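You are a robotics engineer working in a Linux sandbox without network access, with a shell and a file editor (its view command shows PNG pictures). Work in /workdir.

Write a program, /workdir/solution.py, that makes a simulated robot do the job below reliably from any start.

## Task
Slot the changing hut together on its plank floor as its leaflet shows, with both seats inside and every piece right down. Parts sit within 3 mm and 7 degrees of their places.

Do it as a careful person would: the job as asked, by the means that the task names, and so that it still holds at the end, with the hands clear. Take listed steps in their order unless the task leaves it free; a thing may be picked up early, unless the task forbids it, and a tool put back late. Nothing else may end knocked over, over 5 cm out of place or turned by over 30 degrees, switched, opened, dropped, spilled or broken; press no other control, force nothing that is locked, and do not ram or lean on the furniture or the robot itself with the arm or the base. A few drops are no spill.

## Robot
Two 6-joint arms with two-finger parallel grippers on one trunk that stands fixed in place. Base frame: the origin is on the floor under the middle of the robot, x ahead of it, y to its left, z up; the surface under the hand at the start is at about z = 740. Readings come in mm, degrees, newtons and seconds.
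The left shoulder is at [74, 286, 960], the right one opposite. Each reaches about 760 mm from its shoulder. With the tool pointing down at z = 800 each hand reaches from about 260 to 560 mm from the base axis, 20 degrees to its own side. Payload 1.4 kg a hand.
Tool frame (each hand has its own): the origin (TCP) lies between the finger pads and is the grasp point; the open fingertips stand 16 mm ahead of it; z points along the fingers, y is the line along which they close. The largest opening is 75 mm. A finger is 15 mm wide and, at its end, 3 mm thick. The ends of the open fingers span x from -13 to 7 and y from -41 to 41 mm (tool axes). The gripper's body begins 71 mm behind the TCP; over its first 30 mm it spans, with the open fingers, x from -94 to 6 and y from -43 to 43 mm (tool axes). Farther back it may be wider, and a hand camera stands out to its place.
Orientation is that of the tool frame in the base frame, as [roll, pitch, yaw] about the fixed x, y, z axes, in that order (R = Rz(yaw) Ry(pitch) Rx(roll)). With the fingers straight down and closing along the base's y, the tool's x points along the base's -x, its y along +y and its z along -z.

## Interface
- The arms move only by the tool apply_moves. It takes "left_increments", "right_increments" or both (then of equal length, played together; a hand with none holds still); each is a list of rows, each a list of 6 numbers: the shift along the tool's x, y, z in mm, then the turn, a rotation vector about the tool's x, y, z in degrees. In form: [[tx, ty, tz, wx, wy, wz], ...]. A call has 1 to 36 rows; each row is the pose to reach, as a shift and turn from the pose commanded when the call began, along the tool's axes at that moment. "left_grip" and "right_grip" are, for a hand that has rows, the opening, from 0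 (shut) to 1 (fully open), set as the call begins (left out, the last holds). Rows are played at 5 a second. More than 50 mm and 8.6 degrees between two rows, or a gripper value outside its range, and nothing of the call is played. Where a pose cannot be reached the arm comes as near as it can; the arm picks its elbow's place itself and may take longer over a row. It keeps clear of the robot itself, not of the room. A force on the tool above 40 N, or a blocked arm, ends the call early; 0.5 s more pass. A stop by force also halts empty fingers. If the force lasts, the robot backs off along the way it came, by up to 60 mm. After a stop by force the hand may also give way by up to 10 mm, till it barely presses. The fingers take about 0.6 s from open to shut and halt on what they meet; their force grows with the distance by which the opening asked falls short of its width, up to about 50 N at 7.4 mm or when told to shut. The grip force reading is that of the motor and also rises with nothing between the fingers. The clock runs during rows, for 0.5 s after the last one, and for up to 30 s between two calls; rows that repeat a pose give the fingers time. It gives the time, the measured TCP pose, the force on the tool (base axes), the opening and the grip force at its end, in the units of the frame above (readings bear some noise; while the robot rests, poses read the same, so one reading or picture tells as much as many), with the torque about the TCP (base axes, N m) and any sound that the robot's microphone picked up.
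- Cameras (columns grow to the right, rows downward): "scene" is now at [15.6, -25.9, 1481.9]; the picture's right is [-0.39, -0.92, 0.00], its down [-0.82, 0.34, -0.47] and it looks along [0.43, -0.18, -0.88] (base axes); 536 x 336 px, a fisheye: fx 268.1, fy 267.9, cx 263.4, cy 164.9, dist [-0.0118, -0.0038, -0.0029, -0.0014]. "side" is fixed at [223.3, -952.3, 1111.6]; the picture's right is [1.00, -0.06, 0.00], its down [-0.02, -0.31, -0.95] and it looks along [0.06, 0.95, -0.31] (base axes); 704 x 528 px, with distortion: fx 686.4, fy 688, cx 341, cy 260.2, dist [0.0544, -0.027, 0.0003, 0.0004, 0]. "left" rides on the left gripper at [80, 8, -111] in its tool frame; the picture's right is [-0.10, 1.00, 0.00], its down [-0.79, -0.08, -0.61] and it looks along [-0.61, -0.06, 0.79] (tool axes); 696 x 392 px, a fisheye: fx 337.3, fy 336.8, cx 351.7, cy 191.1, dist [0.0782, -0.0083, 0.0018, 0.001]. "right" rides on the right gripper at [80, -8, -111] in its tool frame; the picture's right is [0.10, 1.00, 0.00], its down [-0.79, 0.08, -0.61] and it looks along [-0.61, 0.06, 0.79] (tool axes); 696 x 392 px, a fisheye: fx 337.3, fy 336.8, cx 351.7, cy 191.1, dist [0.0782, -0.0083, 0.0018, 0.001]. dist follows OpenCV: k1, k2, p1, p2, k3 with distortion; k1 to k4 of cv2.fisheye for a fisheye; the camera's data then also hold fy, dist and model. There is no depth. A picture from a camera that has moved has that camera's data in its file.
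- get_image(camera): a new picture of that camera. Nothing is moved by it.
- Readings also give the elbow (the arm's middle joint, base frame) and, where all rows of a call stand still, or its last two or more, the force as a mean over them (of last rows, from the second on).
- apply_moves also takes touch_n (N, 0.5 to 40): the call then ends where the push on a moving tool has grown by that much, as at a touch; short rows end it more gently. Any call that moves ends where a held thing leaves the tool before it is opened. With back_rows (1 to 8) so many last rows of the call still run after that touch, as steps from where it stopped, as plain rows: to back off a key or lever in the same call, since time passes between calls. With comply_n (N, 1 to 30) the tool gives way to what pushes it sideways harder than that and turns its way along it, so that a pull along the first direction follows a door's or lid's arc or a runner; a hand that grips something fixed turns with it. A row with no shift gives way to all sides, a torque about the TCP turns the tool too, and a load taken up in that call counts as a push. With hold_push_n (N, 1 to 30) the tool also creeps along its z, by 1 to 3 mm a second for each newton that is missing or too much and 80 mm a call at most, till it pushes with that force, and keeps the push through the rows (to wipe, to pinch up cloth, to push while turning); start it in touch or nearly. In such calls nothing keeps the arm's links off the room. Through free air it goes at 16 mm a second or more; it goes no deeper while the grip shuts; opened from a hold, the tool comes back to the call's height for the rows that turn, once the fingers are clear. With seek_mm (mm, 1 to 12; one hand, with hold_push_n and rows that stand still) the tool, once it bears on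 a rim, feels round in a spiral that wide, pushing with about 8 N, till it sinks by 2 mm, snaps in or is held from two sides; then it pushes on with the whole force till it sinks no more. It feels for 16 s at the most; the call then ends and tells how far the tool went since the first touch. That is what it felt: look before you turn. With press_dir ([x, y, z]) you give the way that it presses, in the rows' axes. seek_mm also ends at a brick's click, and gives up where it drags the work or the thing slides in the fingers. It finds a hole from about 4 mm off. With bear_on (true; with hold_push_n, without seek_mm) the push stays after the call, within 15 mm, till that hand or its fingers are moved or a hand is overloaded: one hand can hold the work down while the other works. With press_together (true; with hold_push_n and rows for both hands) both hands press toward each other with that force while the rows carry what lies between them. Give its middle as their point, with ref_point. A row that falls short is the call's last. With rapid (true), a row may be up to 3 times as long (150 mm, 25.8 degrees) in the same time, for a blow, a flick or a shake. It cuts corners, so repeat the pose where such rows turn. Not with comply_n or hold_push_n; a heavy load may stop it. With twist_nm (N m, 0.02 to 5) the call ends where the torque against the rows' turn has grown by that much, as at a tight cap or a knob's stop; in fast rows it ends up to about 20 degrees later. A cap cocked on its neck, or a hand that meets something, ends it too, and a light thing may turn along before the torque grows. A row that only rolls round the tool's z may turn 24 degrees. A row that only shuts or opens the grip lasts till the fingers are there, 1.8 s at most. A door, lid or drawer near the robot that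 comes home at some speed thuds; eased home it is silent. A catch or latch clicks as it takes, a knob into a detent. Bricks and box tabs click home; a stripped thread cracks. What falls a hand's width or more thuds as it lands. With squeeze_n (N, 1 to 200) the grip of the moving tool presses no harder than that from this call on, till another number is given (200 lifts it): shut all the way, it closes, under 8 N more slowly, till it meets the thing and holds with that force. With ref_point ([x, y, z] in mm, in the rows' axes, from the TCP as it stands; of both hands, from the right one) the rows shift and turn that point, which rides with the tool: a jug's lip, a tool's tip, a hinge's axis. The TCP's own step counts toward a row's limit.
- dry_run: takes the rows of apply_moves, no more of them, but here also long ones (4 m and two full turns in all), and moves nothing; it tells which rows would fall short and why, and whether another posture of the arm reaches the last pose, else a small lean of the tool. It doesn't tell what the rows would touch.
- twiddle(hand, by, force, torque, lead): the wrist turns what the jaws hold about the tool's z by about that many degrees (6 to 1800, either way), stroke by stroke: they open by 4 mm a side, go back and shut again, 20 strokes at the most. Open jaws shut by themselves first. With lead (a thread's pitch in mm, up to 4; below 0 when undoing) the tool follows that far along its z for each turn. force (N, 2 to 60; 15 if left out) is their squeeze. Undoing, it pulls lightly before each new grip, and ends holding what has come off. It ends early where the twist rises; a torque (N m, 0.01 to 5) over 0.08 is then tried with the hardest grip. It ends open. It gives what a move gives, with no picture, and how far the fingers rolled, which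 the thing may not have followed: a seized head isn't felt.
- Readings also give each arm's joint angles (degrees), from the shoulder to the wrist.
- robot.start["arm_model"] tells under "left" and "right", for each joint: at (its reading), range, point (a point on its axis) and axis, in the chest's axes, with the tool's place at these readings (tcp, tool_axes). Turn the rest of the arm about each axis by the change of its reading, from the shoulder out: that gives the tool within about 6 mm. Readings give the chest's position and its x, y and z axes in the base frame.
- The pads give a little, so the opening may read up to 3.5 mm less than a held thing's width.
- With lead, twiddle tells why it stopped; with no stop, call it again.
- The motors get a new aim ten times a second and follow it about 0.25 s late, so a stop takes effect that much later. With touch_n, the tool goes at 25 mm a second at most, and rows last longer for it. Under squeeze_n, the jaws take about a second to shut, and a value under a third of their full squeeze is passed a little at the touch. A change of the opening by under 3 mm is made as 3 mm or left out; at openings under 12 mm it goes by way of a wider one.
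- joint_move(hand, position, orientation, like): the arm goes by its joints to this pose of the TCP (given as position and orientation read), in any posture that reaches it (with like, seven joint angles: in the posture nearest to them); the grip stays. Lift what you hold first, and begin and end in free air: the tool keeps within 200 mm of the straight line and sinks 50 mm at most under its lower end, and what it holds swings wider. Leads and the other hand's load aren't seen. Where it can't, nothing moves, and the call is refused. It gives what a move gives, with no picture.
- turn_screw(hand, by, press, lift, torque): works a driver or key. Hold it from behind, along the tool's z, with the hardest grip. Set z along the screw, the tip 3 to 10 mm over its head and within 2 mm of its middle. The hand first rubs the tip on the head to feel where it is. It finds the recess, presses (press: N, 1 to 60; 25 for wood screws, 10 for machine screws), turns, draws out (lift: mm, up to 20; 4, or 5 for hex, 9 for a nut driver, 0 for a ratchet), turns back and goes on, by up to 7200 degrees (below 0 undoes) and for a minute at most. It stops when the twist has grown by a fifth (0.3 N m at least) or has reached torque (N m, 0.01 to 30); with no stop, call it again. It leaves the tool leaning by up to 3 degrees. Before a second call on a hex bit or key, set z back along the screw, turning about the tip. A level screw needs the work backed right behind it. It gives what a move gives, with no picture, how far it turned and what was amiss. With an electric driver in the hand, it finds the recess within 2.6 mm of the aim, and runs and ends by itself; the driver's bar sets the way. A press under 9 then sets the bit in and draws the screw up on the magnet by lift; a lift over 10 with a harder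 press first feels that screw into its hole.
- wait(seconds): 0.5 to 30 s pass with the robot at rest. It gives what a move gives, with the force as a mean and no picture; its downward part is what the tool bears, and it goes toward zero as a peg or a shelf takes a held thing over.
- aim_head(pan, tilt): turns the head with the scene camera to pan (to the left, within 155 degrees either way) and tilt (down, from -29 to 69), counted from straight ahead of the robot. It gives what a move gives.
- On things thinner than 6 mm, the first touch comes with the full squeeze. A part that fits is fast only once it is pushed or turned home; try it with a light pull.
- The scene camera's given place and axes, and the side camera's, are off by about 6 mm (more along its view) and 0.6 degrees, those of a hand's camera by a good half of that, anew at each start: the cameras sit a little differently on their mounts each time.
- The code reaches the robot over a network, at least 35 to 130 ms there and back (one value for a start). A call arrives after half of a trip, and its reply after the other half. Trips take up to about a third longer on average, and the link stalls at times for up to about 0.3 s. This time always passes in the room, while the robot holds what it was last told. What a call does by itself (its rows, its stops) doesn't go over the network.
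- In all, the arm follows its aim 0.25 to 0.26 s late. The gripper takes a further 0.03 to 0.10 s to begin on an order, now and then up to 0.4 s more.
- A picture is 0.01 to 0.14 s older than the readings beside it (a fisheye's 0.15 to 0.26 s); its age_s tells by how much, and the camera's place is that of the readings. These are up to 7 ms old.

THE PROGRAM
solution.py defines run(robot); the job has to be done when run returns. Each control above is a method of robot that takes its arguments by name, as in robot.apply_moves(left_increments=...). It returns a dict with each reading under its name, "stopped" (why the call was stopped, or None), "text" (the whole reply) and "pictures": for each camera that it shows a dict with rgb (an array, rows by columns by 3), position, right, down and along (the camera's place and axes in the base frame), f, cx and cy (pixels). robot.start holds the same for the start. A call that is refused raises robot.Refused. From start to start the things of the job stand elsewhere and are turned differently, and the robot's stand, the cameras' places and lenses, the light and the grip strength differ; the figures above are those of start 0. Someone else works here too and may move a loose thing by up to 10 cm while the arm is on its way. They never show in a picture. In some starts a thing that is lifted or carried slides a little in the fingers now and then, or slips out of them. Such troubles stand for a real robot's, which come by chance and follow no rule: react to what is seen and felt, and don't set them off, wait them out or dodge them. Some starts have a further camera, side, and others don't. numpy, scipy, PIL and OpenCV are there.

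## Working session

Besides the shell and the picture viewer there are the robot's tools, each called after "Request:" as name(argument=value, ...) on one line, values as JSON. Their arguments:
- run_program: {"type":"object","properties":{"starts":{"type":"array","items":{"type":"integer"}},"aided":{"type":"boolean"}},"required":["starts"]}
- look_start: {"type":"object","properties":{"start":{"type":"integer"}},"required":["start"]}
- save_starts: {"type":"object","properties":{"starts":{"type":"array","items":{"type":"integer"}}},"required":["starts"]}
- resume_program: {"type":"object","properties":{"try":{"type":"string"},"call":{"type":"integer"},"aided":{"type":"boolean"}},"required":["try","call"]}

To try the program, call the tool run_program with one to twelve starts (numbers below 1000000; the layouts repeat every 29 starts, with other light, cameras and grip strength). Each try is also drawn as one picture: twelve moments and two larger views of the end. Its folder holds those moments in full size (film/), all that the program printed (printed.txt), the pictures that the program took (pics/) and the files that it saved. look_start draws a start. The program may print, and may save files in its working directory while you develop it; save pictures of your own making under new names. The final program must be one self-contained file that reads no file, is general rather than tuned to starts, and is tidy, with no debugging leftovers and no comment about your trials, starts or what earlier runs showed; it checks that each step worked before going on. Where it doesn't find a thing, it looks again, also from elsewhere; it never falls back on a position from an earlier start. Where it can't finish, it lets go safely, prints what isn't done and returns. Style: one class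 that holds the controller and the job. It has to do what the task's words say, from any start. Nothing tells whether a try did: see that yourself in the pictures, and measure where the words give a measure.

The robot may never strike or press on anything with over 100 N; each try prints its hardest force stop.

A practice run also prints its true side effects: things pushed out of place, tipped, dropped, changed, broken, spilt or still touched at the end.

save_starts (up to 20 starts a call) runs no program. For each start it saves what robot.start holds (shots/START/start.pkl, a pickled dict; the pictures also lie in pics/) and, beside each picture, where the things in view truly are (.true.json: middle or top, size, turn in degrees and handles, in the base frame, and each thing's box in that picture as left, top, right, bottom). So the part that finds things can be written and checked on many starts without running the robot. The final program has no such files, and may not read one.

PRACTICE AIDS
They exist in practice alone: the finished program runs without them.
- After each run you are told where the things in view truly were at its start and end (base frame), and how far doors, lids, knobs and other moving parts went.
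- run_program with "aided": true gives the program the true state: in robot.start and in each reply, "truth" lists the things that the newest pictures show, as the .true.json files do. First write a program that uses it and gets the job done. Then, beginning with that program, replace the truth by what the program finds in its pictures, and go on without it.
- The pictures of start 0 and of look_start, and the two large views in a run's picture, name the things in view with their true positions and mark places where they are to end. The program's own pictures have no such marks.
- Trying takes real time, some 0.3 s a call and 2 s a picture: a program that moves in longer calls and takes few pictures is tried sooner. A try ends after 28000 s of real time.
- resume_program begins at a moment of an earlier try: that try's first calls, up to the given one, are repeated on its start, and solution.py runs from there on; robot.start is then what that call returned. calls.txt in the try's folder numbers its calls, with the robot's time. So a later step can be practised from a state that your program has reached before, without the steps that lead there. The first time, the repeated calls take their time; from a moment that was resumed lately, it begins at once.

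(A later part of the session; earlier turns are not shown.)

```bash
cd /workdir; cat dev/src/00_head* dev/src/05_kit* dev/src/07_pieces*
```

```text
"""Slots the changing hut together on its plank floor.

The program carries a drawing of the kit. It renders that drawing for a camera
and fits the edges to the picture, which gives the true place of the hand and of
each piece. Lengths are in mm and angles in degrees. Poses are 4 x 4 matrices in
the floor's frame (origin in the middle of its top, x to its back, z up) unless
they are called readings, which are in the robot's base frame.
"""
from contextlib import suppress
from itertools import product
from types import SimpleNamespace as Record

import cv2
import numpy as np
from scipy.spatial import ConvexHull
from scipy.spatial.transform import Rotation

inv = np.linalg.inv
norm = np.linalg.norm

JOINTS = [0, 1, 3, 4, 5, 6]                         # the readings that belong to real joints
FRICTION = np.array([.45, 1.3, .85, .75, .75, .7])  # how far each joint trails its command
NEUTRAL = np.array([20., 20, 95, 60, 90, 0])
PARKED = np.array([-20., -15, 105, 65, 90, 0])
SAME = np.eye(4)


class Trouble(Exception):
    """A step did not work, and the piece has to be tried again."""


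# ------------------------------------------------------------------- poses

def frame(at=(0, 0, 0), turn=(0, 0, 0)):
    """The pose with this origin and this rotation vector."""
    pose = np.eye(4)
    pose[:3, :3] = cv2.Rodrigues(np.radians(np.asarray(turn, float)))[0]
    pose[:3, 3] = at
    return pose


def six(pose):
    """A pose as its origin and rotation vector."""
    return np.concatenate([pose[:3, 3], np.degrees(cv2.Rodrigues(pose[:3, :3])[0][:, 0])])


def difference(pose, other):
    """The shift and turn that lead from one pose to the other, along the floor's axes."""
    step = six(other @ inv(pose))
    step[:3] = other[:3, 3] - pose[:3, 3]
    return step


def displaced(pose, step):
    """The pose after a shift and turn along the floor's axes."""
    return frame(pose[:3, 3] + step[:3], step[3:]) @ frame(-pose[:3, 3]) @ pose


def nudged(pose, step):
    """The pose after a shift and turn along its own axes."""
    return pose @ frame(step[:3], step[3:])


def raised(pose, height):
    return frame((0, 0, height)) @ pose


def apply(pose, points):
    return np.asarray(points) @ pose[:3, :3].T + pose[:3, 3]


def flat(x, y, z, yaw=0):
    return frame((x, y, z), (0, 0, yaw))


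def cross(a, b):
    return a[..., [1, 2, 0]] * b[..., [2, 0, 1]] - a[..., [2, 0, 1]] * b[..., [1, 2, 0]]


def twists(axes, points, at):
    """The shift and turn at a place for one degree about each axis, as columns."""
    return np.vstack([np.radians(cross(axes, at - points)).T, axes.T])


def hand_pose(at, yaw=0, pitch=0, roll=0):
    """A tool pointing down, then rolled, pitched forward and yawed."""
    return frame(at, (0, 0, yaw)) @ frame(turn=(0, -pitch, 0)) @ frame(turn=(roll, 0, 0)) @ frame(turn=(0, 180, 0))


def project(lens, points):
    """Pixels of points that are given in a fisheye camera's frame."""
    radius = np.hypot(points[..., 0], points[..., 1]) + 1e-9
    angle = np.arctan2(radius, points[..., 2])
    scale = angle * np.polyval(lens.poly, np.minimum(angle, 1.4) ** 2) / radius
    return points[..., :2] * scale[..., None] * lens.focal + lens.centre


def unproject(lens, pixels):
    """Rays with z = 1 through pixels of a fisheye camera."""
    plane = (np.asarray(pixels, float) - lens.centre) / lens.focal
    radius = norm(plane, axis=-1) + 1e-9
    angles = np.linspace(0, 1.4, 3000)
    angle = np.interp(radius, angles * np.polyval(lens.poly, angles ** 2), angles)
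    return np.concatenate([plane * (np.tan(angle) / radius)[..., None], np.ones_like(radius)[..., None]], -1)


# ------------------------------------------------------------------ shapes

WOOD, PLANK, SEAM, TABLE = (210, 170, 110), (215, 180, 115), (165, 130, 80), (205, 160, 105)
GREY, CREAM, WHITE, BLACK = (190, 193, 188), (220, 208, 182), (228, 222, 215), (42, 42, 42)
TEAL, YELLOW, NAVY, GREEN = (45, 145, 128), (245, 180, 30), (28, 38, 50), (45, 110, 40)
PINK, PURPLE, RED, ORANGE = (215, 95, 135), (130, 70, 170), (195, 38, 32), (240, 115, 40)
SLOT_WALL, SLOT_BED = (60, 42, 22), (110, 88, 55)
PALETTE = [WOOD, TABLE, GREY, CREAM, BLACK, TEAL, YELLOW, GREEN, PINK, PURPLE, RED, ORANGE]

GROUND = [(-900, 900, -1200, 1200, -90, -22, TABLE), (-180, 140, -360, 360, -22, -16, GREY),
          (-95, 95, -110, 110, -16, 0, PLANK), (-150, 120, 145, 335, -16, -2, WOOD), (55, 128, -340, -150, -16, -2, WOOD)]
BEAM = (-80, 161, -435, 435, 790, 860)              # the robot's shoulder beam, in its base frame


def face(corners, colour, outward):
    """A convex face. With no colour it is an opening in what was drawn before."""
    corners = np.array(corners, float)
    normal = np.cross(corners, np.roll(corners, -1, 0)).sum(0)
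    if norm(normal) < 1e-6:
        return []
    if normal @ outward < 0:
        corners, normal = corners[::-1], -normal
    return [(corners, normal / norm(normal), colour)]


def tube(ring, other, colour, sign=1):
    """The faces between two convex rings; with sign -1 they are seen from inside."""
    ring, other = np.array(ring, float), np.array(other, float)
    middle = (ring.mean(0) + other.mean(0)) / 2
    quads = [np.array([ring[i - 1], ring[i], other[i], other[i - 1]]) for i in range(len(ring))]
    return [f for quad in quads for f in face(quad, colour, sign * (quad.mean(0) - middle))]


def solid(ring, other, colour):
    along = np.mean(other, 0) - np.mean(ring, 0)
    return tube(ring, other, colour) + face(ring, colour, -along) + face(other, colour, along)


def oblong(x0, x1, y0, y1, z):
    return [(x0, y0, z), (x1, y0, z), (x1, y1, z), (x0, y1, z)]


def box(x0, x1, y0, y1, z0, z1, colour):
    return solid(oblong(x0, x1, y0, y1, z0), oblong(x0, x1, y0, y1, z1), colour)


def circle(x, y, z, radius, count=16):
    return [(x + radius * np.cos(a), y + radius * np.sin(a), z) for a in np.arange(count) * 2 * np.pi / count]


def pit(mouth, throat, depth):
    """A blind hole whose mouth narrows to its throat."""
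    bed = np.array(throat) * (1, 1, 0) + (0, 0, mouth[0][2] - depth)
    return (face(mouth, None, (0, 0, 1)) + tube(mouth, throat, WOOD, -1) + tube(throat, bed, SLOT_WALL, -1)
            + face(bed, SLOT_BED, (0, 0, 1)))


def slot(x, y, z, size_x, size_y, lead=1.2, depth=11):
    a, b = size_x / 2, size_y / 2
    return pit(oblong(x - a - lead, x + a + lead, y - b - lead, y + b + lead, z),
               oblong(x - a, x + a, y - b, y + b, z - 2), depth)


def round_hole(x, y, z, radius, depth):
    return pit(circle(x, y, z, radius + 1.2), circle(x, y, z - 2, radius), depth)


def plate(bottom, top, colours, rim, stripe=1000):
    """A 3 mm plate in the x-z plane, from the right halves of its lower and upper outline."""
    bottom, top = (np.array([(-x, z) for x, z in half[::-1]] + half, float) for half in (bottom, top))
    cuts = [x for x in (np.arange(-9, 9) + .5) * stripe if abs(x) < top[-1, 0]]
    cuts = np.unique(np.round(np.r_[bottom[:, 0], top[:, 0], cuts], 3))
    faces = []
    for a, b in zip(cuts, cuts[1:]):
        corners = [(x, np.interp(x + inward, *line.T)) for x, inward, line in
                   ((a, 1e-4, bottom), (b, -1e-4, bottom), (b, -1e-4, top), (a, 1e-4, top))]
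        colour = colours[round((a + b) / 2 / stripe) % len(colours)]
        for side in (-1, 1):
            faces += face([(x, 1.5 * side, z) for x, z in corners], colour, (0, side, 0))
    outline = np.vstack([bottom, top[::-1]])
    for (x0, z0), (x1, z1) in zip(outline, np.roll(outline, -1, 0)):
        faces += face([(x0, -1.5, z0), (x1, -1.5, z1), (x1, 1.5, z1), (x0, 1.5, z0)], rim, (z1 - z0, 0, x0 - x1))
    return faces


def painted(corners, colour, layer):
    """A patch of paint on both sides of a plate; corners are (x, z, ...)."""
    return [f for side in (-1, 1)
            for f in face([(c[0], side * (1.5 + .02 * layer), c[1]) for c in corners], colour, (0, side, 0))]


def porthole(z, radius, ring):
    return painted(circle(0, z, 0, ring), CREAM, 1) + painted(circle(0, z, 0, radius), NAVY, 2)


def tab(half, width):
    return [(half - 2, -10), (half, -7), (half, 0), (width, 0)]


def gable_faces():
    top = [(0, 108), (36, 83.1), (38.2, 72), (38.2, 38), (41.8, 38), (41.8, 72), (44, 77.5), (52, 72)]
    return plate(tab(25, 52), top, (CREAM, TEAL), CREAM, 10.4) + porthole(70, 8.2, 11)


def wall_faces(colours, doorway):
    notch = [(-4.5, 0), (-1.9, 7), (-1.9, 38), (1.9, 38), (1.9, 7), (4.5, 0)]
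    bottom = notch[3:] + doorway + [(70 + x, z) for x, z in notch] + [(83, 0)]
    return plate(bottom, [(83, 76)], colours, CREAM, 10.4)


def door_faces(colour):
    return (plate(tab(11, 16), [(16, 56)], (colour,), CREAM) + porthole(42, 6, 8)
            + painted(oblong(-12, 12, 4, 25.5, 0), CREAM, 1) + painted(oblong(-11.2, 11.2, 4.8, 24.7, 0), colour, 2))


def fence_faces():
    top = [(x + dx, z) for x in (0, 12, 24) for dx, z in ((-4, 19), (-4, 28), (0, 34), (4, 28), (4, 19))]
    return plate(tab(18, 28), top[2:-1], (CREAM,), CREAM)


def seat_faces():
    return box(-18, 18, -8, 8, 0, 24, WOOD) + box(-23, 23, -10, 10, 24, 28, ORANGE)


def roof_faces():
    faces = box(-75, 75, -7, 7, 45, 61, WHITE) + round_hole(0, 0, 61, 3.3, 14)
    for side in (-1, 1):
        section = [(0, 42.5), (side * 61.3, 0), (side * 63, 2.5), (0, 46.1)]
        faces += solid([(-88, y, z) for y, z in section], [(88, y, z) for y, z in section], RED)
        end = [(0, 42.5), (-26, 24.5), (26, 24.5)]
        faces += solid([(side * 73, y, z) for y, z in end], [(side * 76, y, z) for y, z in end], RED)
    return faces


def flag_faces():
    pennant = [(3, 44), (30, 53), (3, 62)]
    return (solid(circle(0, 0, 0, 3, 10), circle(0, 0, 62, 3, 10), WOOD)
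            + solid([(x, -.5, z) for x, z in pennant], [(x, .5, z) for x, z in pennant], GREEN))


def board_faces():
    """The work board with the plank floor and the two racks."""
    faces = [f for *extent, colour in GROUND[1:] for f in box(*extent, colour)]
    for x in range(-84, 85, 12):
        faces += face(oblong(x - .3, x + .3, -110, 110, .02), SEAM, (0, 0, 1))
    for x, y, z in [(30, y, 0) for y in (-70, 0, 70)] + [(60, y, -2) for y in (170, 220, 270)]:
        faces += slot(x, y, z, 50.6, 3.6)
    for x, y, z in (-31, 53, 0), (-31, -53, 0), (-55, 170, -2), (-55, 220, -2):
        faces += slot(x, y, z, 22.6, 3.6)
    for x, y, z in (-83, 72, 0), (-83, -72, 0), (-135, 180, -2), (-135, 270, -2):
        faces += slot(x, y, z, 3.6, 36.6)
    for x, y in (50, 35), (50, -35):
        faces += slot(x, y, 0, 16.6, 36.6)
    for x in 68, 115:
        faces += slot(x, -245, -2, 3.6, 167)
    return faces + round_hole(-55, 290, -2, 3.3, 13)


def finger_faces(side):
    """One finger in the tool's frame, with its pad at y = 0."""
    sections = [(16, -6, 0, 3), (8, -14, 0, 3.8), (-14, -36, 1.5, 8.5), (-47, -90, 5, 23), (-61, -94, 4, 24.5)]
    rings = [oblong(back, 6, side * inner, side * outer, z) for z, back, inner, outer in sections]
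    return [f for a, b in zip(rings, rings[1:]) for f in solid(a, b, BLACK)]


def palm_blocks():
    """The gripper's body, the wrist and the hand camera in the tool's frame."""
    return [box(-94, 6, -52, 52, -90, -61, BLACK), box(-74, -14, -30, 30, -205, -90, BLACK),
            box(-14, 76, -10, 10, -128, -120, BLACK), box(74, 104, -22, 22, -138, -104, BLACK)]


def hull(points):
    """The planes of the convex hull of points."""
    return np.unique(ConvexHull(np.reshape(points, (-1, 3))).equations.round(4), axis=0)


def block(x0, x1, y0, y1, z0, z1):
    return hull(list(product((x0, x1), (y0, y1), (z0, z1))))


def skin(faces, spacing):
    """Points all over the faces."""
    points = []
    for corners, _, _ in faces:
        for triangle in (corners[[0, i - 1, i]] for i in range(2, len(corners))):
            count = int(2 * np.ptp(triangle, axis=0).max() / spacing) + 1
            a, b = np.tril_indices(count + 1)
            points.append(np.stack([count - a, a - b, b], 1) @ triangle / count)
    points = np.vstack(points)
    points = points[np.argsort(-norm(points - points.mean(0), axis=1))]
    return points[np.unique(np.floor(points / spacing), axis=0, return_index=True)[1]]


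def shape(faces):
    """Faces packed for drawing."""
    rims = [(c[:, None] + (np.roll(c, -1, 0) - c)[:, None] * np.arange(4)[:, None] / 4).reshape(-1, 3)
            for c, _, _ in faces]
    return Record(rims=np.vstack(rims), starts=np.cumsum([0] + [len(r) for r in rims]),
                  normals=np.array([n for _, n, _ in faces]), opening=[c is None for _, _, c in faces],
                  colours=np.array([c or BLACK for _, _, c in faces], float), planes=hull(np.vstack(rims)))


def body(mesh, pose, weight=0., masks=False):
    """A thing in the drawing. Its edges count with weight; one that masks hides the edges near its outline."""
    return Record(shape=mesh, pose=pose, weight=weight, masks=masks, score=0, count=0)


# ------------------------------------------------------------------ pieces

def grips_at(spots, width, best_pitch):
    """Ways to hold a piece across its y at these (x, z, cost), from either end and at many pitches."""
    return [Record(pose=hand_pose((x, 0, z), yaw, pitch), width=width, cost=cost + abs(pitch - best_pitch) / 15)
            for (x, z, cost), yaw, pitch in product(spots, (0, 180), range(-20, 71, 10))]


def seat_grips():
    """A seat is held across its top or, which also serves for a tipped one, by the ends of its top."""
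    lengthwise = [Record(pose=hand_pose((0, 0, 26), yaw, pitch) @ frame((0, 0, -back)), width=46,
                         cost=1 + back / 6 + min(abs(pitch - 10), 45) / 15)
                  for yaw, pitch, back in product((90, -90), range(-115, 116, 5), (6, 12))]
    return grips_at([(0, 31, 0)], 20, 10) + lengthwise


def piece(name, faces, colour, start, goal, grips, guides, **more):
    """A piece of the kit.

    guides are the heights over its place at which it meets something that it has to slip into or over.
    stops are places where it may wait for the other hand or for a new grip; lies are the ways it rests when loose.
    """
    part = body(shape(faces), start)
    vars(part).update(dict(name=name, colour=colour, goal=goal, grips=grips, guides=guides, skin=skin(faces, 6),
                           stops=[], lies=[], turns=[0], loose=start is None, away=0, pivot=0, give=1.5), **more)
    return part


def leaflet_steps():
    """The pieces in the order of the leaflet, with their places in the racks and in the hut."""
    tipped = [frame((0, 0, 8), (turn, 0, 0)) for turn in (85, -85)]
    spots = list(product([(-45, 0, 0), (-135, -40, -16), (-135, 60, -16)], range(0, 360, 30)))
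    upright = [flat(*at, yaw) @ frame((0, 0, abs(lean) / 7), (lean, 0, 0)) for at, yaw in spots for lean in (0, 12, -12)
               if yaw < 180]
    seats = [piece("seat", seat_faces(), ORANGE, None, flat(50, y, -11, 90), seat_grips(), [11],
                   turns=[0, 180], lies=[SAME] + tipped,
                   stops=[upright, [flat(*at, yaw) @ tipped[0] for at, yaw in spots]]) for y in (35, -35)]
    gables = [piece("gable", gable_faces(), TEAL, flat(60, 220 + 50 * i, -2), flat(30, 70 * i, 0),
                    grips_at([(0, 90, 0), (15, 80, 1), (-15, 80, 1)], 3, 10), [10],
                    stops=[[flat(30, 70 * j, 0)] for j in range(i + 1, 2)]) for i in (-1, 0, 1)]
    along = [(x, z, abs(x) / 25 + (z - 66) / 6) for x in range(-70, 71, 10) for z in (66, 73, 80)]
    walls = [piece(name, wall_faces(colours, doorway), colours[1], flat(rack, -245, -13, 90), flat(x, 0, 0, 90),
                   grips_at(along, 3, 10), [82, 44], pivot=38, give=6)
             for name, colours, doorway, rack, x in (
                 ("plain wall", (CREAM, TEAL), [], 115, 70),
                 ("doorway wall", (WHITE, YELLOW), [(19, 0), (19, 58), (51, 58), (51, 0)], 68, -10))]
    corner = [(0, 46, 0), (-7, 48, .3), (-11, 52, .8), (-12, 57, 1.5), (-16, 55, 2.5)]
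    doors = [piece(name, door_faces(colour), colour, flat(-55, rack, -2), flat(-31, y, 0), grips_at(corner, 3, 20), [10],
                   away=15, stops=[[flat(-31, -y, 0)]] * (y < 0))
             for name, colour, rack, y in (("purple door", PURPLE, 220, -53), ("pink door", PINK, 170, 53))]
    fences = [piece("fence", fence_faces(), CREAM, flat(-135, rack, -2, 90), flat(-83, y, 0, 90),
                    grips_at([(0, 24, 0)], 3, 10), [10],
                    stops=[[flat(-83, -y, 0, 90)]] * (y < 0)) for rack, y in ((180, -72), (270, 72))]
    roof = piece("roof", roof_faces(), RED, None, flat(30, 0, 65.5, 90),
                 grips_at([(x, 61.5, abs(x) / 20) for x in range(-60, 61, 20)], 14, 10), [19],
                 turns=[0, 180], lies=[SAME], pivot=35, give=3)
    flag = piece("flag", flag_faces(), GREEN, flat(-55, 290, -14.5, 90) @ frame(turn=(0, 4, 0)), flat(30, 0, 114, -90),
                 grips_at([(0, 38, 0), (0, 48, 1)], 6, 20), [13],
                 stops=[[flat(-55, 290, -14.5, -90)]] + [[flat(30, 0, 114, turn - 90)] for turn in (40, -40, 80, -80)])
    return seats + gables + walls + doors + fences + [roof, flag]
```

```bash
cd /workdir; cat dev/src/10_job*
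```

```text
class HutBuilder:
    """The controller for both arms, and the job."""

    def __init__(self, robot):
        self.robot = robot
        self.lenses = {}
        self.base = flat(-435, 30, -762)                # the robot's base frame; a guess until the floor is found
        self.board, self.beam = body(shape(board_faces()), SAME), body(shape(box(*BEAM, BLACK)), self.base, masks=True)
        self.finger = {side: shape(finger_faces(side)) for side in (-1, 1)}
        self.finger_skin = {side: skin(finger_faces(side), 4) for side in (-1, 1)}
        self.palm, self.palm_skin = [shape(faces) for faces in palm_blocks()], skin(sum(palm_blocks(), []), 10)
        self.parts = leaflet_steps()
        self.arms = [self.arm_of(name) for name in ("left", "right")]

    # ------------------------------------------------------------- the job

    def build(self):
        todo = list(self.parts)
        try:
            self.get_bearings()
            while todo:
                self.install(todo[0])
                todo.pop(0)
        except Trouble as trouble:
            print(f"Not done: {', '.join(part.name for part in todo)} ({trouble}).")
        else:
            print("The hut is built.")
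        for arm in self.arms:
            self.travel(arm, PARKED)

    def get_bearings(self):
        """Finds the floor, and how each hand and its camera truly lie."""
        for arm in self.arms:
            self.follow(arm, list(np.linspace(arm.aim, PARKED, 20)), 28)
        self.find_floor()
        for arm, y in zip(self.arms, (130, -130)):
            self.update(arm)
            mounted = found = False
            solids = self.obstacles() + [block(-300, 200, -500, 500, -20, 70)]
            for angles in self.viewpoints(arm, np.array([-60, y, 0]), solids, np.sign(y) * np.array([-20, -50, 0]),
                                          (10, 30), (300, 350, 400)):
                self.travel(arm, angles)
                mounted = mounted or self.find_camera(arm)
                found = mounted and self.look([arm])[0].found
                if found:
                    break
            if not found:
                raise Trouble(f"the {arm.name} hand's camera does not show the floor")

    def install(self, part):
        """Takes one piece to its place in the hut, trying again after any trouble."""
        part.setbacks, move = {}, None
        for _ in range(10):
            try:
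                if not any(arm.part for arm in self.arms):
                    if part.pose is None:
                        self.find(part)
                    move = self.plan(part)
                    self.pick(move)
                self.put(move)
                if move.final:
                    return
            except Trouble as trouble:
                print(f"The {part.name}: {trouble}.")
                self.recover(part)
        raise Trouble(f"the {part.name} would not go in")

    def recover(self, part):
        for arm in self.arms:
            if arm.part:
                self.fingers(arm, 0)
                if arm.gap < .8:
                    arm.part, part.pose, part.loose = None, None, True

    def pick(self, move):
        """Takes hold of the piece and lifts it, with the other hand placed to watch."""
        arm, part, grip = move.arm, move.part, move.grip
        watcher, vantage = self.other(arm), self.vantage(move)
        self.fingers(arm, 75 if part.loose else grip.width + 24)
        self.travel(arm, move.postures[4])
        if vantage is not None:
            self.fingers(watcher, 75)
            self.travel(watcher, vantage)
        expected = part.pose
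        view, = self.look([arm], part, (3, 3, 1.5, 1, 1, 3) if part.loose else (.3, .3, .3, 1.5, .3, .3))
        if part.loose and not part.seen and not (view.found and self.spot(part, arm, view)):
            part.pose = None
            raise Trouble("it is no longer where it was seen")
        if norm(difference(expected, part.pose)) > 12:
            raise Trouble("it has moved")
        self.fingers(arm, grip.width + 16)
        self.reach(arm, part.pose @ grip.pose)
        self.fingers(arm, 0)
        if not max(.8, grip.width - 4) < arm.gap < grip.width + 2:
            self.let_go(arm, grip.width)
            part.setbacks[id(grip)] = part.setbacks.get(id(grip), 0) + 2
            raise Trouble("the fingers missed it")
        arm.part, arm.hold = part, inv(arm.tool) @ part.pose
        arm.hold = self.squared(arm.hold, inv(grip.pose))
        if not self.engaged(part, move.goal):
            self.glide(arm, self.lifted(part), arm.hold)

    @staticmethod
    def squared(hold, planned):
        """How a piece lies in the hand once the pads have pressed it into their middle plane."""
        step = difference(planned, hold)
        return displaced(planned, step * (1, 0, 1, 0, 1, 0))

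    @staticmethod
    def engaged(part, goal):
        """Whether a piece already stands within the last of its guides."""
        miss = difference(goal, part.pose)
        return norm(miss[:2]) < 5 and miss[2] < part.guides[-1] - 4 and norm(miss[3:]) < 6

    def put(self, move):
        """Carries the piece over its place, sinks it home, lets go and checks that it sits."""
        arm, part, goal = move.arm, move.part, move.goal
        eyes = [self.other(arm), arm]
        if not self.engaged(part, goal):
            self.travel(arm, self.solve(arm, self.hover(part, goal), move.postures[1], arm.hold)[0])
        shift = np.zeros(6)
        for attempt in range(8):
            self.check_hold(eyes, part)
            if self.sink(arm, displaced(goal, shift), eyes):
                break
            miss = difference(goal, part.pose)
            shift[:2] = np.clip(shift[:2] - .5 * miss[:2], -3, 3)
            self.glide(arm, raised(goal, miss[2] + 8), arm.hold)
        else:
            raise Trouble("it does not sink home")
        self.let_go(arm, move.grip.width)
        part.loose = not move.final and bool(part.lies)
        self.look(eyes, part, (1, 1, 1.5, 2, 1, 1))
        if move.final and not self.sits(part):
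            raise Trouble("it does not sit right")

    def check_hold(self, eyes, part):
        """Finds how the piece lies in the fingers."""
        for scale in 1, 3:
            self.look(eyes, part, (4 * scale, .7, 4 * scale, .5, 3 * scale, .5))
            if part.seen:
                return

    def sink(self, arm, goal, eyes):
        """Works the held piece through each of its guides and presses it home. Tells whether it got there."""
        part = arm.part
        pivot = frame((0, 0, part.pivot))

        def height():
            return part.pose[2, 3] - goal[2, 3]

        def lower(to, shaking):
            path = self.line(arm, arm.aim, raised(goal, to) @ pivot, arm.hold @ pivot)
            self.shake(arm, path) if shaking else self.follow(arm, path, 8)

        for guide in part.guides:
            if height() > guide - 4:
                lower(guide + 4, False)
                lower(max(guide - 18, -5), True)
                if height() > guide - 7:
                    return False
        if guide - 18 > -5:
            lower(-6, True)
        self.look(eyes, part, (1.5, .4, 1.5, .3, 1, .3), improve=False)
        return height() < 2

    def let_go(self, arm, width):
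        """Opens the fingers a little and draws them straight back."""
        self.fingers(arm, width + 12)
        arm.part = None
        self.glide(arm, self.posture(arm, arm.aim).tool @ frame((0, 0, -60)))

    @staticmethod
    def sits(part):
        """Whether a piece was seen in its place, with room to spare to the 3 mm and 7 degrees allowed."""
        middle = frame(part.skin.mean(0) * (0, 0, 1))
        misses = [difference(part.goal @ flat(0, 0, 0, turn) @ middle, part.pose @ middle) for turn in part.turns]
        return part.seen and any(norm(miss[:3]) < 2.6 and norm(miss[3:]) < 6 for miss in misses)
```

```bash
cd /workdir; cat dev/src/15_arms* dev/src/17_plan*
```

```text
    # ---------------------------------------------------------------- arms

    def arm_of(self, name):
        """An arm's geometry, and what is known so far of how its true place differs from its readings."""
        start = self.robot.start
        model = start["arm_model"][name]
        chest, tool = frame(start["chest position"]), frame(model["tcp"])
        chest[:3, :3], tool[:3, :3] = (Rotation.from_matrix(np.transpose(axes)).as_matrix()
                                       for axes in (start["chest axes"], model["tool_axes"]))
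        axes, limits = np.array(model["axis"])[JOINTS], np.array(model["range"])[JOINTS]
        doubts = [2] * 6 + [0, .3, .4, 1.5, 1.5, 0] + [.5] * 6 + [7] * 3 + [.5] * 3 + [1.5] * 3 + [.4] * 3
        arm = Record(name=name, chest=chest, flange=tool, axes=axes / norm(axes, axis=1, keepdims=True),
                     points=np.array(model["point"])[JOINTS], rest=np.array(model["at"])[JOINTS],
                     low=limits[:, 0] + (3, 3, 28, 2, 3, 3), high=limits[:, 1] - (3, 3, 3, 2, 3, 3),
                     errors=np.zeros(len(doubts)), doubt=np.diag(np.square(doubts)), rest_error=np.zeros(6),
                     seen=NEUTRAL, part=None, hold=None)
        self.read(arm, start)
        arm.aim = arm.angles
        arm.mount = inv(self.posture(arm, arm.angles).read) @ self.base @ self.view_of(name, start["pictures"][name]).reading
        return arm

    def posture(self, arm, angles):
        """Where the motors put the tool at these angles (read), and where it then truly is (tool)."""
        pose, axes, points = self.base @ arm.chest, np.empty((6, 3)), np.empty((6, 3))
        for i, turn in enumerate(angles - arm.rest):
            axes[i], points[i] = pose[:3, :3] @ arm.axes[i], apply(pose, arm.points[i])
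            joint = frame(turn=arm.axes[i] * turn)
            joint[:3, 3] = arm.points[i] - joint[:3, :3] @ arm.points[i]
            pose = pose @ joint
        read = pose @ arm.flange
        rates = twists(axes, points, read[:3, 3])
        masses = np.array([points[2], points[3], apply(read, (-35, 0, -100))])
        levers = cross(axes[:, None], masses - points[:, None])[..., 2]
        loads = (levers * (np.arange(6)[:, None] < (2, 3, 6))).sum(1) / 100
        shifts, own = np.eye(6), np.zeros((6, 6))
        shifts[:, 3:] = twists(np.eye(3), 0, read[:3, 3])
        own[:3, :3] = own[3:, 3:] = read[:3, :3]
        terms = np.hstack([rates, rates * loads, rates * (angles - NEUTRAL) / 100, shifts, own])
        nearness = np.exp(-((angles - arm.seen) ** 2).sum() / 40 ** 2)
        return Record(read=read, tool=displaced(read, terms @ arm.errors + nearness * arm.rest_error),
                      axes=axes, points=points, rates=rates, terms=terms)

    def spread(self, arm):
        """How far the tool may be from where it is thought to be, as a covariance."""
        terms = self.posture(arm, arm.angles).terms
        return terms @ arm.doubt @ terms.T + np.diag(np.square([.9] * 3 + [.3] * 3))

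    def learn(self, arm, tool, improve):
        """Takes note of the tool's true pose; with improve, also of the joints' offsets and sag that it tells of."""
        posture = self.posture(arm, arm.angles)
        error = difference(posture.read, tool)
        if improve:
            gain = arm.doubt @ posture.terms.T @ inv(self.spread(arm))
            arm.errors = arm.errors + gain @ (error - posture.terms @ arm.errors)
            arm.doubt = arm.doubt - gain @ posture.terms @ arm.doubt
        arm.rest_error, arm.seen = error - posture.terms @ arm.errors, arm.angles
        self.update(arm)

    def update(self, arm):
        arm.tool = self.posture(arm, arm.angles).tool
        if arm.part:
            arm.part.pose = arm.tool @ arm.hold

    def read(self, arm, reply):
        """Takes an arm's readings. The tool's pose is read more finely than the joints, so it refines them."""
        pose = frame(reply[arm.name + "_position"])
        pose[:3, :3] = Rotation.from_euler("xyz", reply[arm.name + "_orientation"], degrees=True).as_matrix()
        angles = np.array(reply[arm.name + "_joint angles"])[JOINTS]
        posture = self.posture(arm, angles)
        miss = posture.rates.T @ difference(posture.read, self.base @ pose)
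        arm.angles = angles + np.linalg.solve(posture.rates.T @ posture.rates + np.eye(6), miss)
        arm.gap = reply[arm.name + "_finger_gap"]
        self.update(arm)

    def solve(self, arm, goal, angles=NEUTRAL, hold=SAME):
        """Joint angles that bring the tool, or what it holds, to the goal, and the miss. At a limit the turn gives way."""
        weights = np.array([1, 1, 1, .3, .3, .3])
        for _ in range(30):
            posture = self.posture(arm, angles)
            pose = posture.tool @ hold
            miss, rates = difference(pose, goal), twists(posture.axes, posture.points, pose[:3, 3]) * weights[:, None]
            for _ in range(4):
                step = np.linalg.solve(rates.T @ rates + 1e-3 * np.eye(6), rates.T @ (miss * weights))
                blocked = (angles <= arm.low) & (step < 0) | (angles >= arm.high) & (step > 0)
                if not blocked.any():
                    break
                rates[:, blocked] = 0
            size = np.abs(step).max()
            angles = np.clip(angles + step * 20 / max(size, 20), arm.low, arm.high)
            if size < .02:
                break
        return angles, miss

    # -------------------------------------------------------------- moving

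    def play(self, arm, path, **options):
        """Commands one set of joint angles after the other."""
        for first in range(0, len(path), 36):
            command = inv(self.posture(arm, arm.aim).read)
            rows = [six(command @ self.posture(arm, angles).read).tolist() for angles in path[first:first + 36]]
            reply = self.robot.apply_moves(**{arm.name + "_increments": rows}, **options)
            arm.aim = path[first + len(rows) - 1]
            for each in self.arms:
                self.read(each, reply)
            if reply["stopped"] or "out of reach" in reply["text"]:
                self.anchor(arm)
                raise Trouble(f"the {arm.name} arm stopped short ({reply['stopped'] or 'out of reach'})")

    def anchor(self, arm):
        """Sends an arm to where it has stopped, so that its command is known again."""
        arm.aim = arm.angles
        pose, like = inv(self.base) @ self.posture(arm, arm.aim).read, np.zeros(7)
        like[JOINTS] = arm.aim
        with suppress(self.robot.Refused):
            self.robot.joint_move(hand=arm.name, position=pose[:3, 3].tolist(), like=like.tolist(),
                                  orientation=Rotation.from_matrix(pose[:3, :3]).as_euler("xyz", degrees=True).tolist())

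    def lengths(self, arm, path):
        """The way along a path, in mm, with a degree counted as 5 mm."""
        poses = [self.posture(arm, angles).read for angles in path]
        steps = np.array([difference(a, b) for a, b in zip(poses, poses[1:])]).reshape(-1, 2, 3)
        return np.r_[0, np.cumsum((norm(steps, axis=2) * (1, 5)).max(1) + 1e-6)]

    def follow(self, arm, path, pace):
        """Goes along a path by about pace mm a row, leading each joint by what its friction holds it back."""
        lengths = self.lengths(arm, path)
        if lengths[-1] < 1:
            return
        speeds = np.ones(int(lengths[-1] / pace) + 3)
        speeds[[0, -1]], speeds[[1, -2]] = .3, .7
        ways = np.r_[0, np.cumsum(speeds)] * lengths[-1] / speeds.sum()
        rows = np.stack([np.interp(ways, lengths, joint) for joint in np.transpose(path)], 1)
        rows = rows[1:] + .8 * FRICTION * np.clip(np.diff(rows, axis=0) / .03, -1, 1)
        self.play(arm, list(rows) + [rows[-1], path[-1]])

    def shake(self, arm, path):
        """Goes along a short path, swinging the joints to and fro so that friction does not hold them off it."""
        axes = self.posture(arm, path[-1]).axes
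        signs = np.sign([1, 1, -axes[1] @ axes[2], -axes[1] @ axes[3], 1, -axes[0] @ axes[5] + 1e-9])
        lengths = self.lengths(arm, path)
        count = min(16 + 4 * int(lengths[-1] / 7), 32)
        ways = np.minimum(np.arange(count) / (count - 8), 1) * lengths[-1]
        rows = np.stack([np.interp(ways, lengths, joint) for joint in np.transpose(path)], 1)
        swings = np.linspace(1.4, .7, count) * np.resize([-1, -1, 1, 1], count)
        self.play(arm, list(rows + swings[:, None] * signs * FRICTION) + [path[-1]])

    def line(self, arm, angles, goal, hold=SAME):
        """Joint angles along the straight line from a posture to a goal."""
        start = self.posture(arm, angles).tool @ hold
        step, path = difference(start, goal), [angles]
        for share in np.linspace(0, 1, int(norm(step[:3]) / 15) + 2)[1:]:
            path.append(self.solve(arm, displaced(start, share * step), path[-1], hold)[0])
        return path

    def glide(self, arm, goal, hold=SAME):
        """Brings the tool, or what it holds, straight and slowly to the goal."""
        self.follow(arm, self.line(arm, arm.aim, goal, hold), 8)

    def reach(self, arm, goal):
        """Glides the tool to the goal, and shakes it till it rests close to it."""
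        self.glide(arm, goal)
        angles = arm.aim
        for allowed in 1.5, 2, 2.5, 3, 3.5:
            if norm(self.posture(arm, angles).tool[:3, 3] - arm.tool[:3, 3]) < allowed:
                break
            self.shake(arm, [arm.aim, arm.aim + .3 * (angles - arm.angles) * (allowed > 1.5)])

    def travel(self, arm, angles):
        """Takes an arm to a posture by a clear way; if there is none, the other arm makes room."""
        path = self.route(arm, angles)
        other = self.other(arm)
        if path is None and not other.part:
            self.follow(other, self.route(other, PARKED) or [other.aim, other.aim], 28)
            path = self.route(arm, angles)
        if path is None:
            raise Trouble(f"the {arm.name} arm has no clear way")
        self.follow(arm, path, 28)

    def fingers(self, arm, gap, **options):
        self.play(arm, [arm.aim] * 3, **{arm.name + "_grip": min(gap / 75, 1)}, **options)

    def other(self, arm):
        return self.arms[arm is self.arms[0]]

    # ------------------------------------------------------------ planning

    def hand(self, tool, gap):
        """The bodies of a gripper."""
        fingers = [body(mesh, tool @ frame((0, side * gap / 2, 0)), masks=True) for side, mesh in self.finger.items()]
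        return fingers + [body(mesh, tool, masks=True) for mesh in self.palm]

    def bulk(self, arm, angles, gap):
        """An arm as convex solids."""
        posture = self.posture(arm, angles)
        joints = np.vstack([posture.points[0] - (0, 0, 60), posture.points[1:5]])
        cube = np.array(list(product((-32, 32), repeat=3)))
        return ([b.shape.planes @ inv(b.pose) for b in self.hand(posture.tool, gap)]
                + [hull(joints[i:i + 2, None] + cube) for i in range(4)])

    def obstacles(self, without=None):
        """The table with all that stands on it, room for the leaflet and the other toys, and the robot's body."""
        leaflet = hull([(x, y, z) for y in (-900, 900) for x, z in ((140, -22), (340, 245), (340, -22))])
        fixed = [block(*extent[:6]) for extent in GROUND] + [leaflet, block(-400, 400, -900, -475, -22, 90)]
        robot = [block(*BEAM), block(20, 105, 255, 345, 860, 1000), block(20, 105, -345, -255, 860, 1000)]
        return (fixed + [planes @ inv(self.base) for planes in robot]
                + [p.shape.planes @ inv(p.pose) for p in self.parts if p is not without and p.pose is not None])

    @staticmethod
    def distance(points, solids):
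        """For each point, about how far it is from the nearest solid."""
        planes = np.vstack(solids).astype("f4")
        heights = planes[:, :3] @ points.T.astype("f4") + planes[:, 3:]
        ends = np.cumsum([len(s) for s in solids])
        return np.min([heights[end - len(s):end].max(0) for s, end in zip(solids, ends)], 0)

    def clearance(self, arm, angles, gap, solids, load=False):
        """The room around an arm, and with load around its piece. Wrist and camera are to keep more than the fingers."""
        posture = self.posture(arm, angles)
        hand = np.vstack([points + (0, side * gap / 2, 0) for side, points in self.finger_skin.items()] + [self.palm_skin])
        links = np.vstack([np.linspace(*posture.points[i:i + 2], 8) for i in (2, 3)])
        points = [apply(posture.tool, hand), links]
        margins = [np.clip(-hand[:, 2] / 15, 0, 8), np.full(len(links), 45)]
        if load and arm.part:
            points.append(apply(posture.tool @ arm.hold, arm.part.skin))
            margins.append(np.zeros(len(points[-1])))
        room = (self.distance(np.vstack(points), solids) - np.concatenate(margins)).min()
        commanded = self.distance(apply(inv(self.base) @ posture.read, hand), [self.beam.shape.planes]).min()
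        return room if commanded > 6 else min(room, commanded - 6)

    def route(self, arm, angles):
        """The lowest way up, across and down that keeps clear of everything, or None."""
        other = self.other(arm)
        solids = self.obstacles(arm.part) + self.bulk(other, other.angles, other.gap)
        ends = [[arm.aim], [angles]]
        rooms = [self.clearance(arm, end[0], arm.gap, solids, True) for end in ends]
        best, least = None, -12
        for height in (-50, 50, 80, 110, 140, 170, 200, 240, 280):
            for end in ends:
                pose = self.posture(arm, end[-1]).tool
                if pose[2, 3] < height:
                    end += self.line(arm, end[-1], raised(pose, height - pose[2, 3]))[1:]
            count = int(np.abs(ends[0][-1] - ends[1][-1]).max() / 2.5) + 2
            path = ends[0][:-1] + list(np.linspace(ends[0][-1], ends[1][-1], count)) + ends[1][-2::-1]
            ways = self.lengths(arm, path)
            needs = np.minimum(np.minimum(rooms[0] + .2 * ways, rooms[1] + .2 * (ways[-1] - ways)) - 2, 20)
            spare = 0
            for i in np.random.default_rng(0).permutation(len(path)):
                room = self.clearance(arm, path[i], arm.gap, solids, True)
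                spare = min(spare, room - needs[i] if room >= min(needs[i], 4) else -np.inf)
                if spare <= least:
                    break
            if spare > least:
                best, least = path, spare
            if least > -1:
                break
        return best

    @staticmethod
    def lifted(part):
        """Where a piece is first lifted to."""
        return raised(part.pose, 24)

    @staticmethod
    def hover(part, goal):
        """Where a piece is held, clear of everything, to be looked at before it is put down."""
        return frame((-part.away, 0, part.guides[0] + 15)) @ goal

    def rate(self, move, solids, bound):
        """The cost of a move: its grip, how stretched and tilted the arm has to be, and how tight the room is."""
        part, grip = move.part, move.grip
        cost, angles, move.postures = move.cost, NEUTRAL, []
        back = grip.pose @ frame((0, 0, -60))
        stations = [(move.goal @ grip.pose, part.give), (self.hover(part, move.goal) @ grip.pose, part.give + 5),
                    (move.goal @ back, 20), (part.pose @ grip.pose, 16), (part.pose @ back, 20),
                    (self.lifted(part) @ grip.pose, 20)]
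        for i, (pose, tilt) in enumerate(stations):
            angles, miss = self.solve(move.arm, pose, NEUTRAL if i == 3 else angles)
            if norm(miss[:3]) > 1 or norm(miss[3:]) > tilt:
                return np.inf
            cost += 8 * norm(miss[3:]) / tilt + (1, .3, 0, .4, 0, 0)[i] * (max(75 - angles[2], 0) / 18) ** 2
            move.postures.append(angles)
            if cost > bound:
                return np.inf
        room = min(self.clearance(move.arm, angles, grip.width + (12 if i < 3 else 16), solids)
                   for i, angles in enumerate(move.postures))
        return cost + 12 / (room + 1) if room > .5 else np.inf

    def best_move(self, part, goals):
        """The best hand and grip to take a piece to one of these goals, or None."""
        solids = self.obstacles(part)
        moves = [Record(part=part, arm=arm, grip=grip, goal=goal, cost=grip.cost + part.setbacks.get(id(grip), 0))
                 for arm, grip, goal in product(self.arms, part.grips, goals)
                 if max((part.pose @ grip.pose)[2, 2], (goal @ grip.pose)[2, 2]) < -.3]
        best, least = None, np.inf
        for move in sorted(moves, key=lambda move: move.cost):
            if move.cost + .5 > least:
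                break
            cost = self.rate(move, solids, least)
            if cost < least:
                best, least = move, cost
        return best

    def plan(self, part):
        """A piece's next move: to its place in the hut or, failing that, to a stop, best one from which it can go on."""
        here, goals = part.pose, [part.goal @ flat(0, 0, 0, turn) for turn in part.turns]
        chosen = self.best_move(part, goals)
        final = chosen is not None
        for stops in part.stops * (not final):
            move = self.best_move(part, [stop for stop in stops if norm(difference(here, stop)) > 15])
            if move:
                part.pose = move.goal
                onward = self.best_move(part, goals)
                part.pose = here
                chosen = move if onward or not chosen else chosen
                if onward:
                    break
        if not chosen:
            raise Trouble("no hand can take it to its place")
        chosen.final = final
        return chosen

    def viewpoints(self, arm, point, solids, yaws, pitches, distances):
        """Clear postures in which a hand's camera sees the point just below the open fingers."""
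        for yaw, pitch in product(yaws, pitches):
            turn = hand_pose((0, 0, 0), yaw, pitch)
            for distance in distances:
                sight = arm.mount[:3, 3] + distance * np.array([-.41, 0, .91])
                angles, miss = self.solve(arm, frame(point - apply(turn, sight)) @ turn)
                if norm(miss) < 5 and self.clearance(arm, angles, 75, solids) > 25:
                    yield angles
                    break

    def vantage(self, move):
        """The posture from which the free hand's camera best sees what the working hand's own camera can't."""
        arm, watcher, part = move.arm, self.other(move.arm), move.part
        solids = self.obstacles() + [s for angles in move.postures for s in self.bulk(arm, angles, 40)]
        solids += [part.shape.planes @ inv(raised(move.goal, height)) for height in (0, part.guides[0] + 22)]
        pose = raised(move.goal, part.guides[-1] + 10)
        tool = pose @ move.grip.pose
        things = [(part.shape, pose)] + [(b.shape, b.pose) for b in self.hand(tool, move.grip.width) + [self.beam] + [
            p for p in self.parts if p is not part and p.pose is not None and norm(p.pose[:2, 3]) < 150]]
        point = apply(pose, (0, 0, part.skin[:, 2].mean() / 2))

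        def worth(angles):
            seat = self.posture(watcher, angles).tool
            camera = seat @ watcher.mount
            own = [(b.shape, b.pose) for b in self.hand(seat, 75)]
            seen = (self.render(self.lenses[watcher.name], camera, things + own)[2] == 0).sum()
            sight = (point - camera[:3, 3]) / norm(point - camera[:3, 3])
            return np.sqrt(seen) * (.3 + abs(sight @ tool[:3, 1]))

        inward = -np.sign(self.posture(watcher, NEUTRAL).points[0, 1] - self.base[1, 3])
        postures = self.viewpoints(watcher, point, solids, inward * np.arange(0, 131, 20), (10, 25, 40), (210, 260, 320))
        return max(postures, key=worth, default=None)
```

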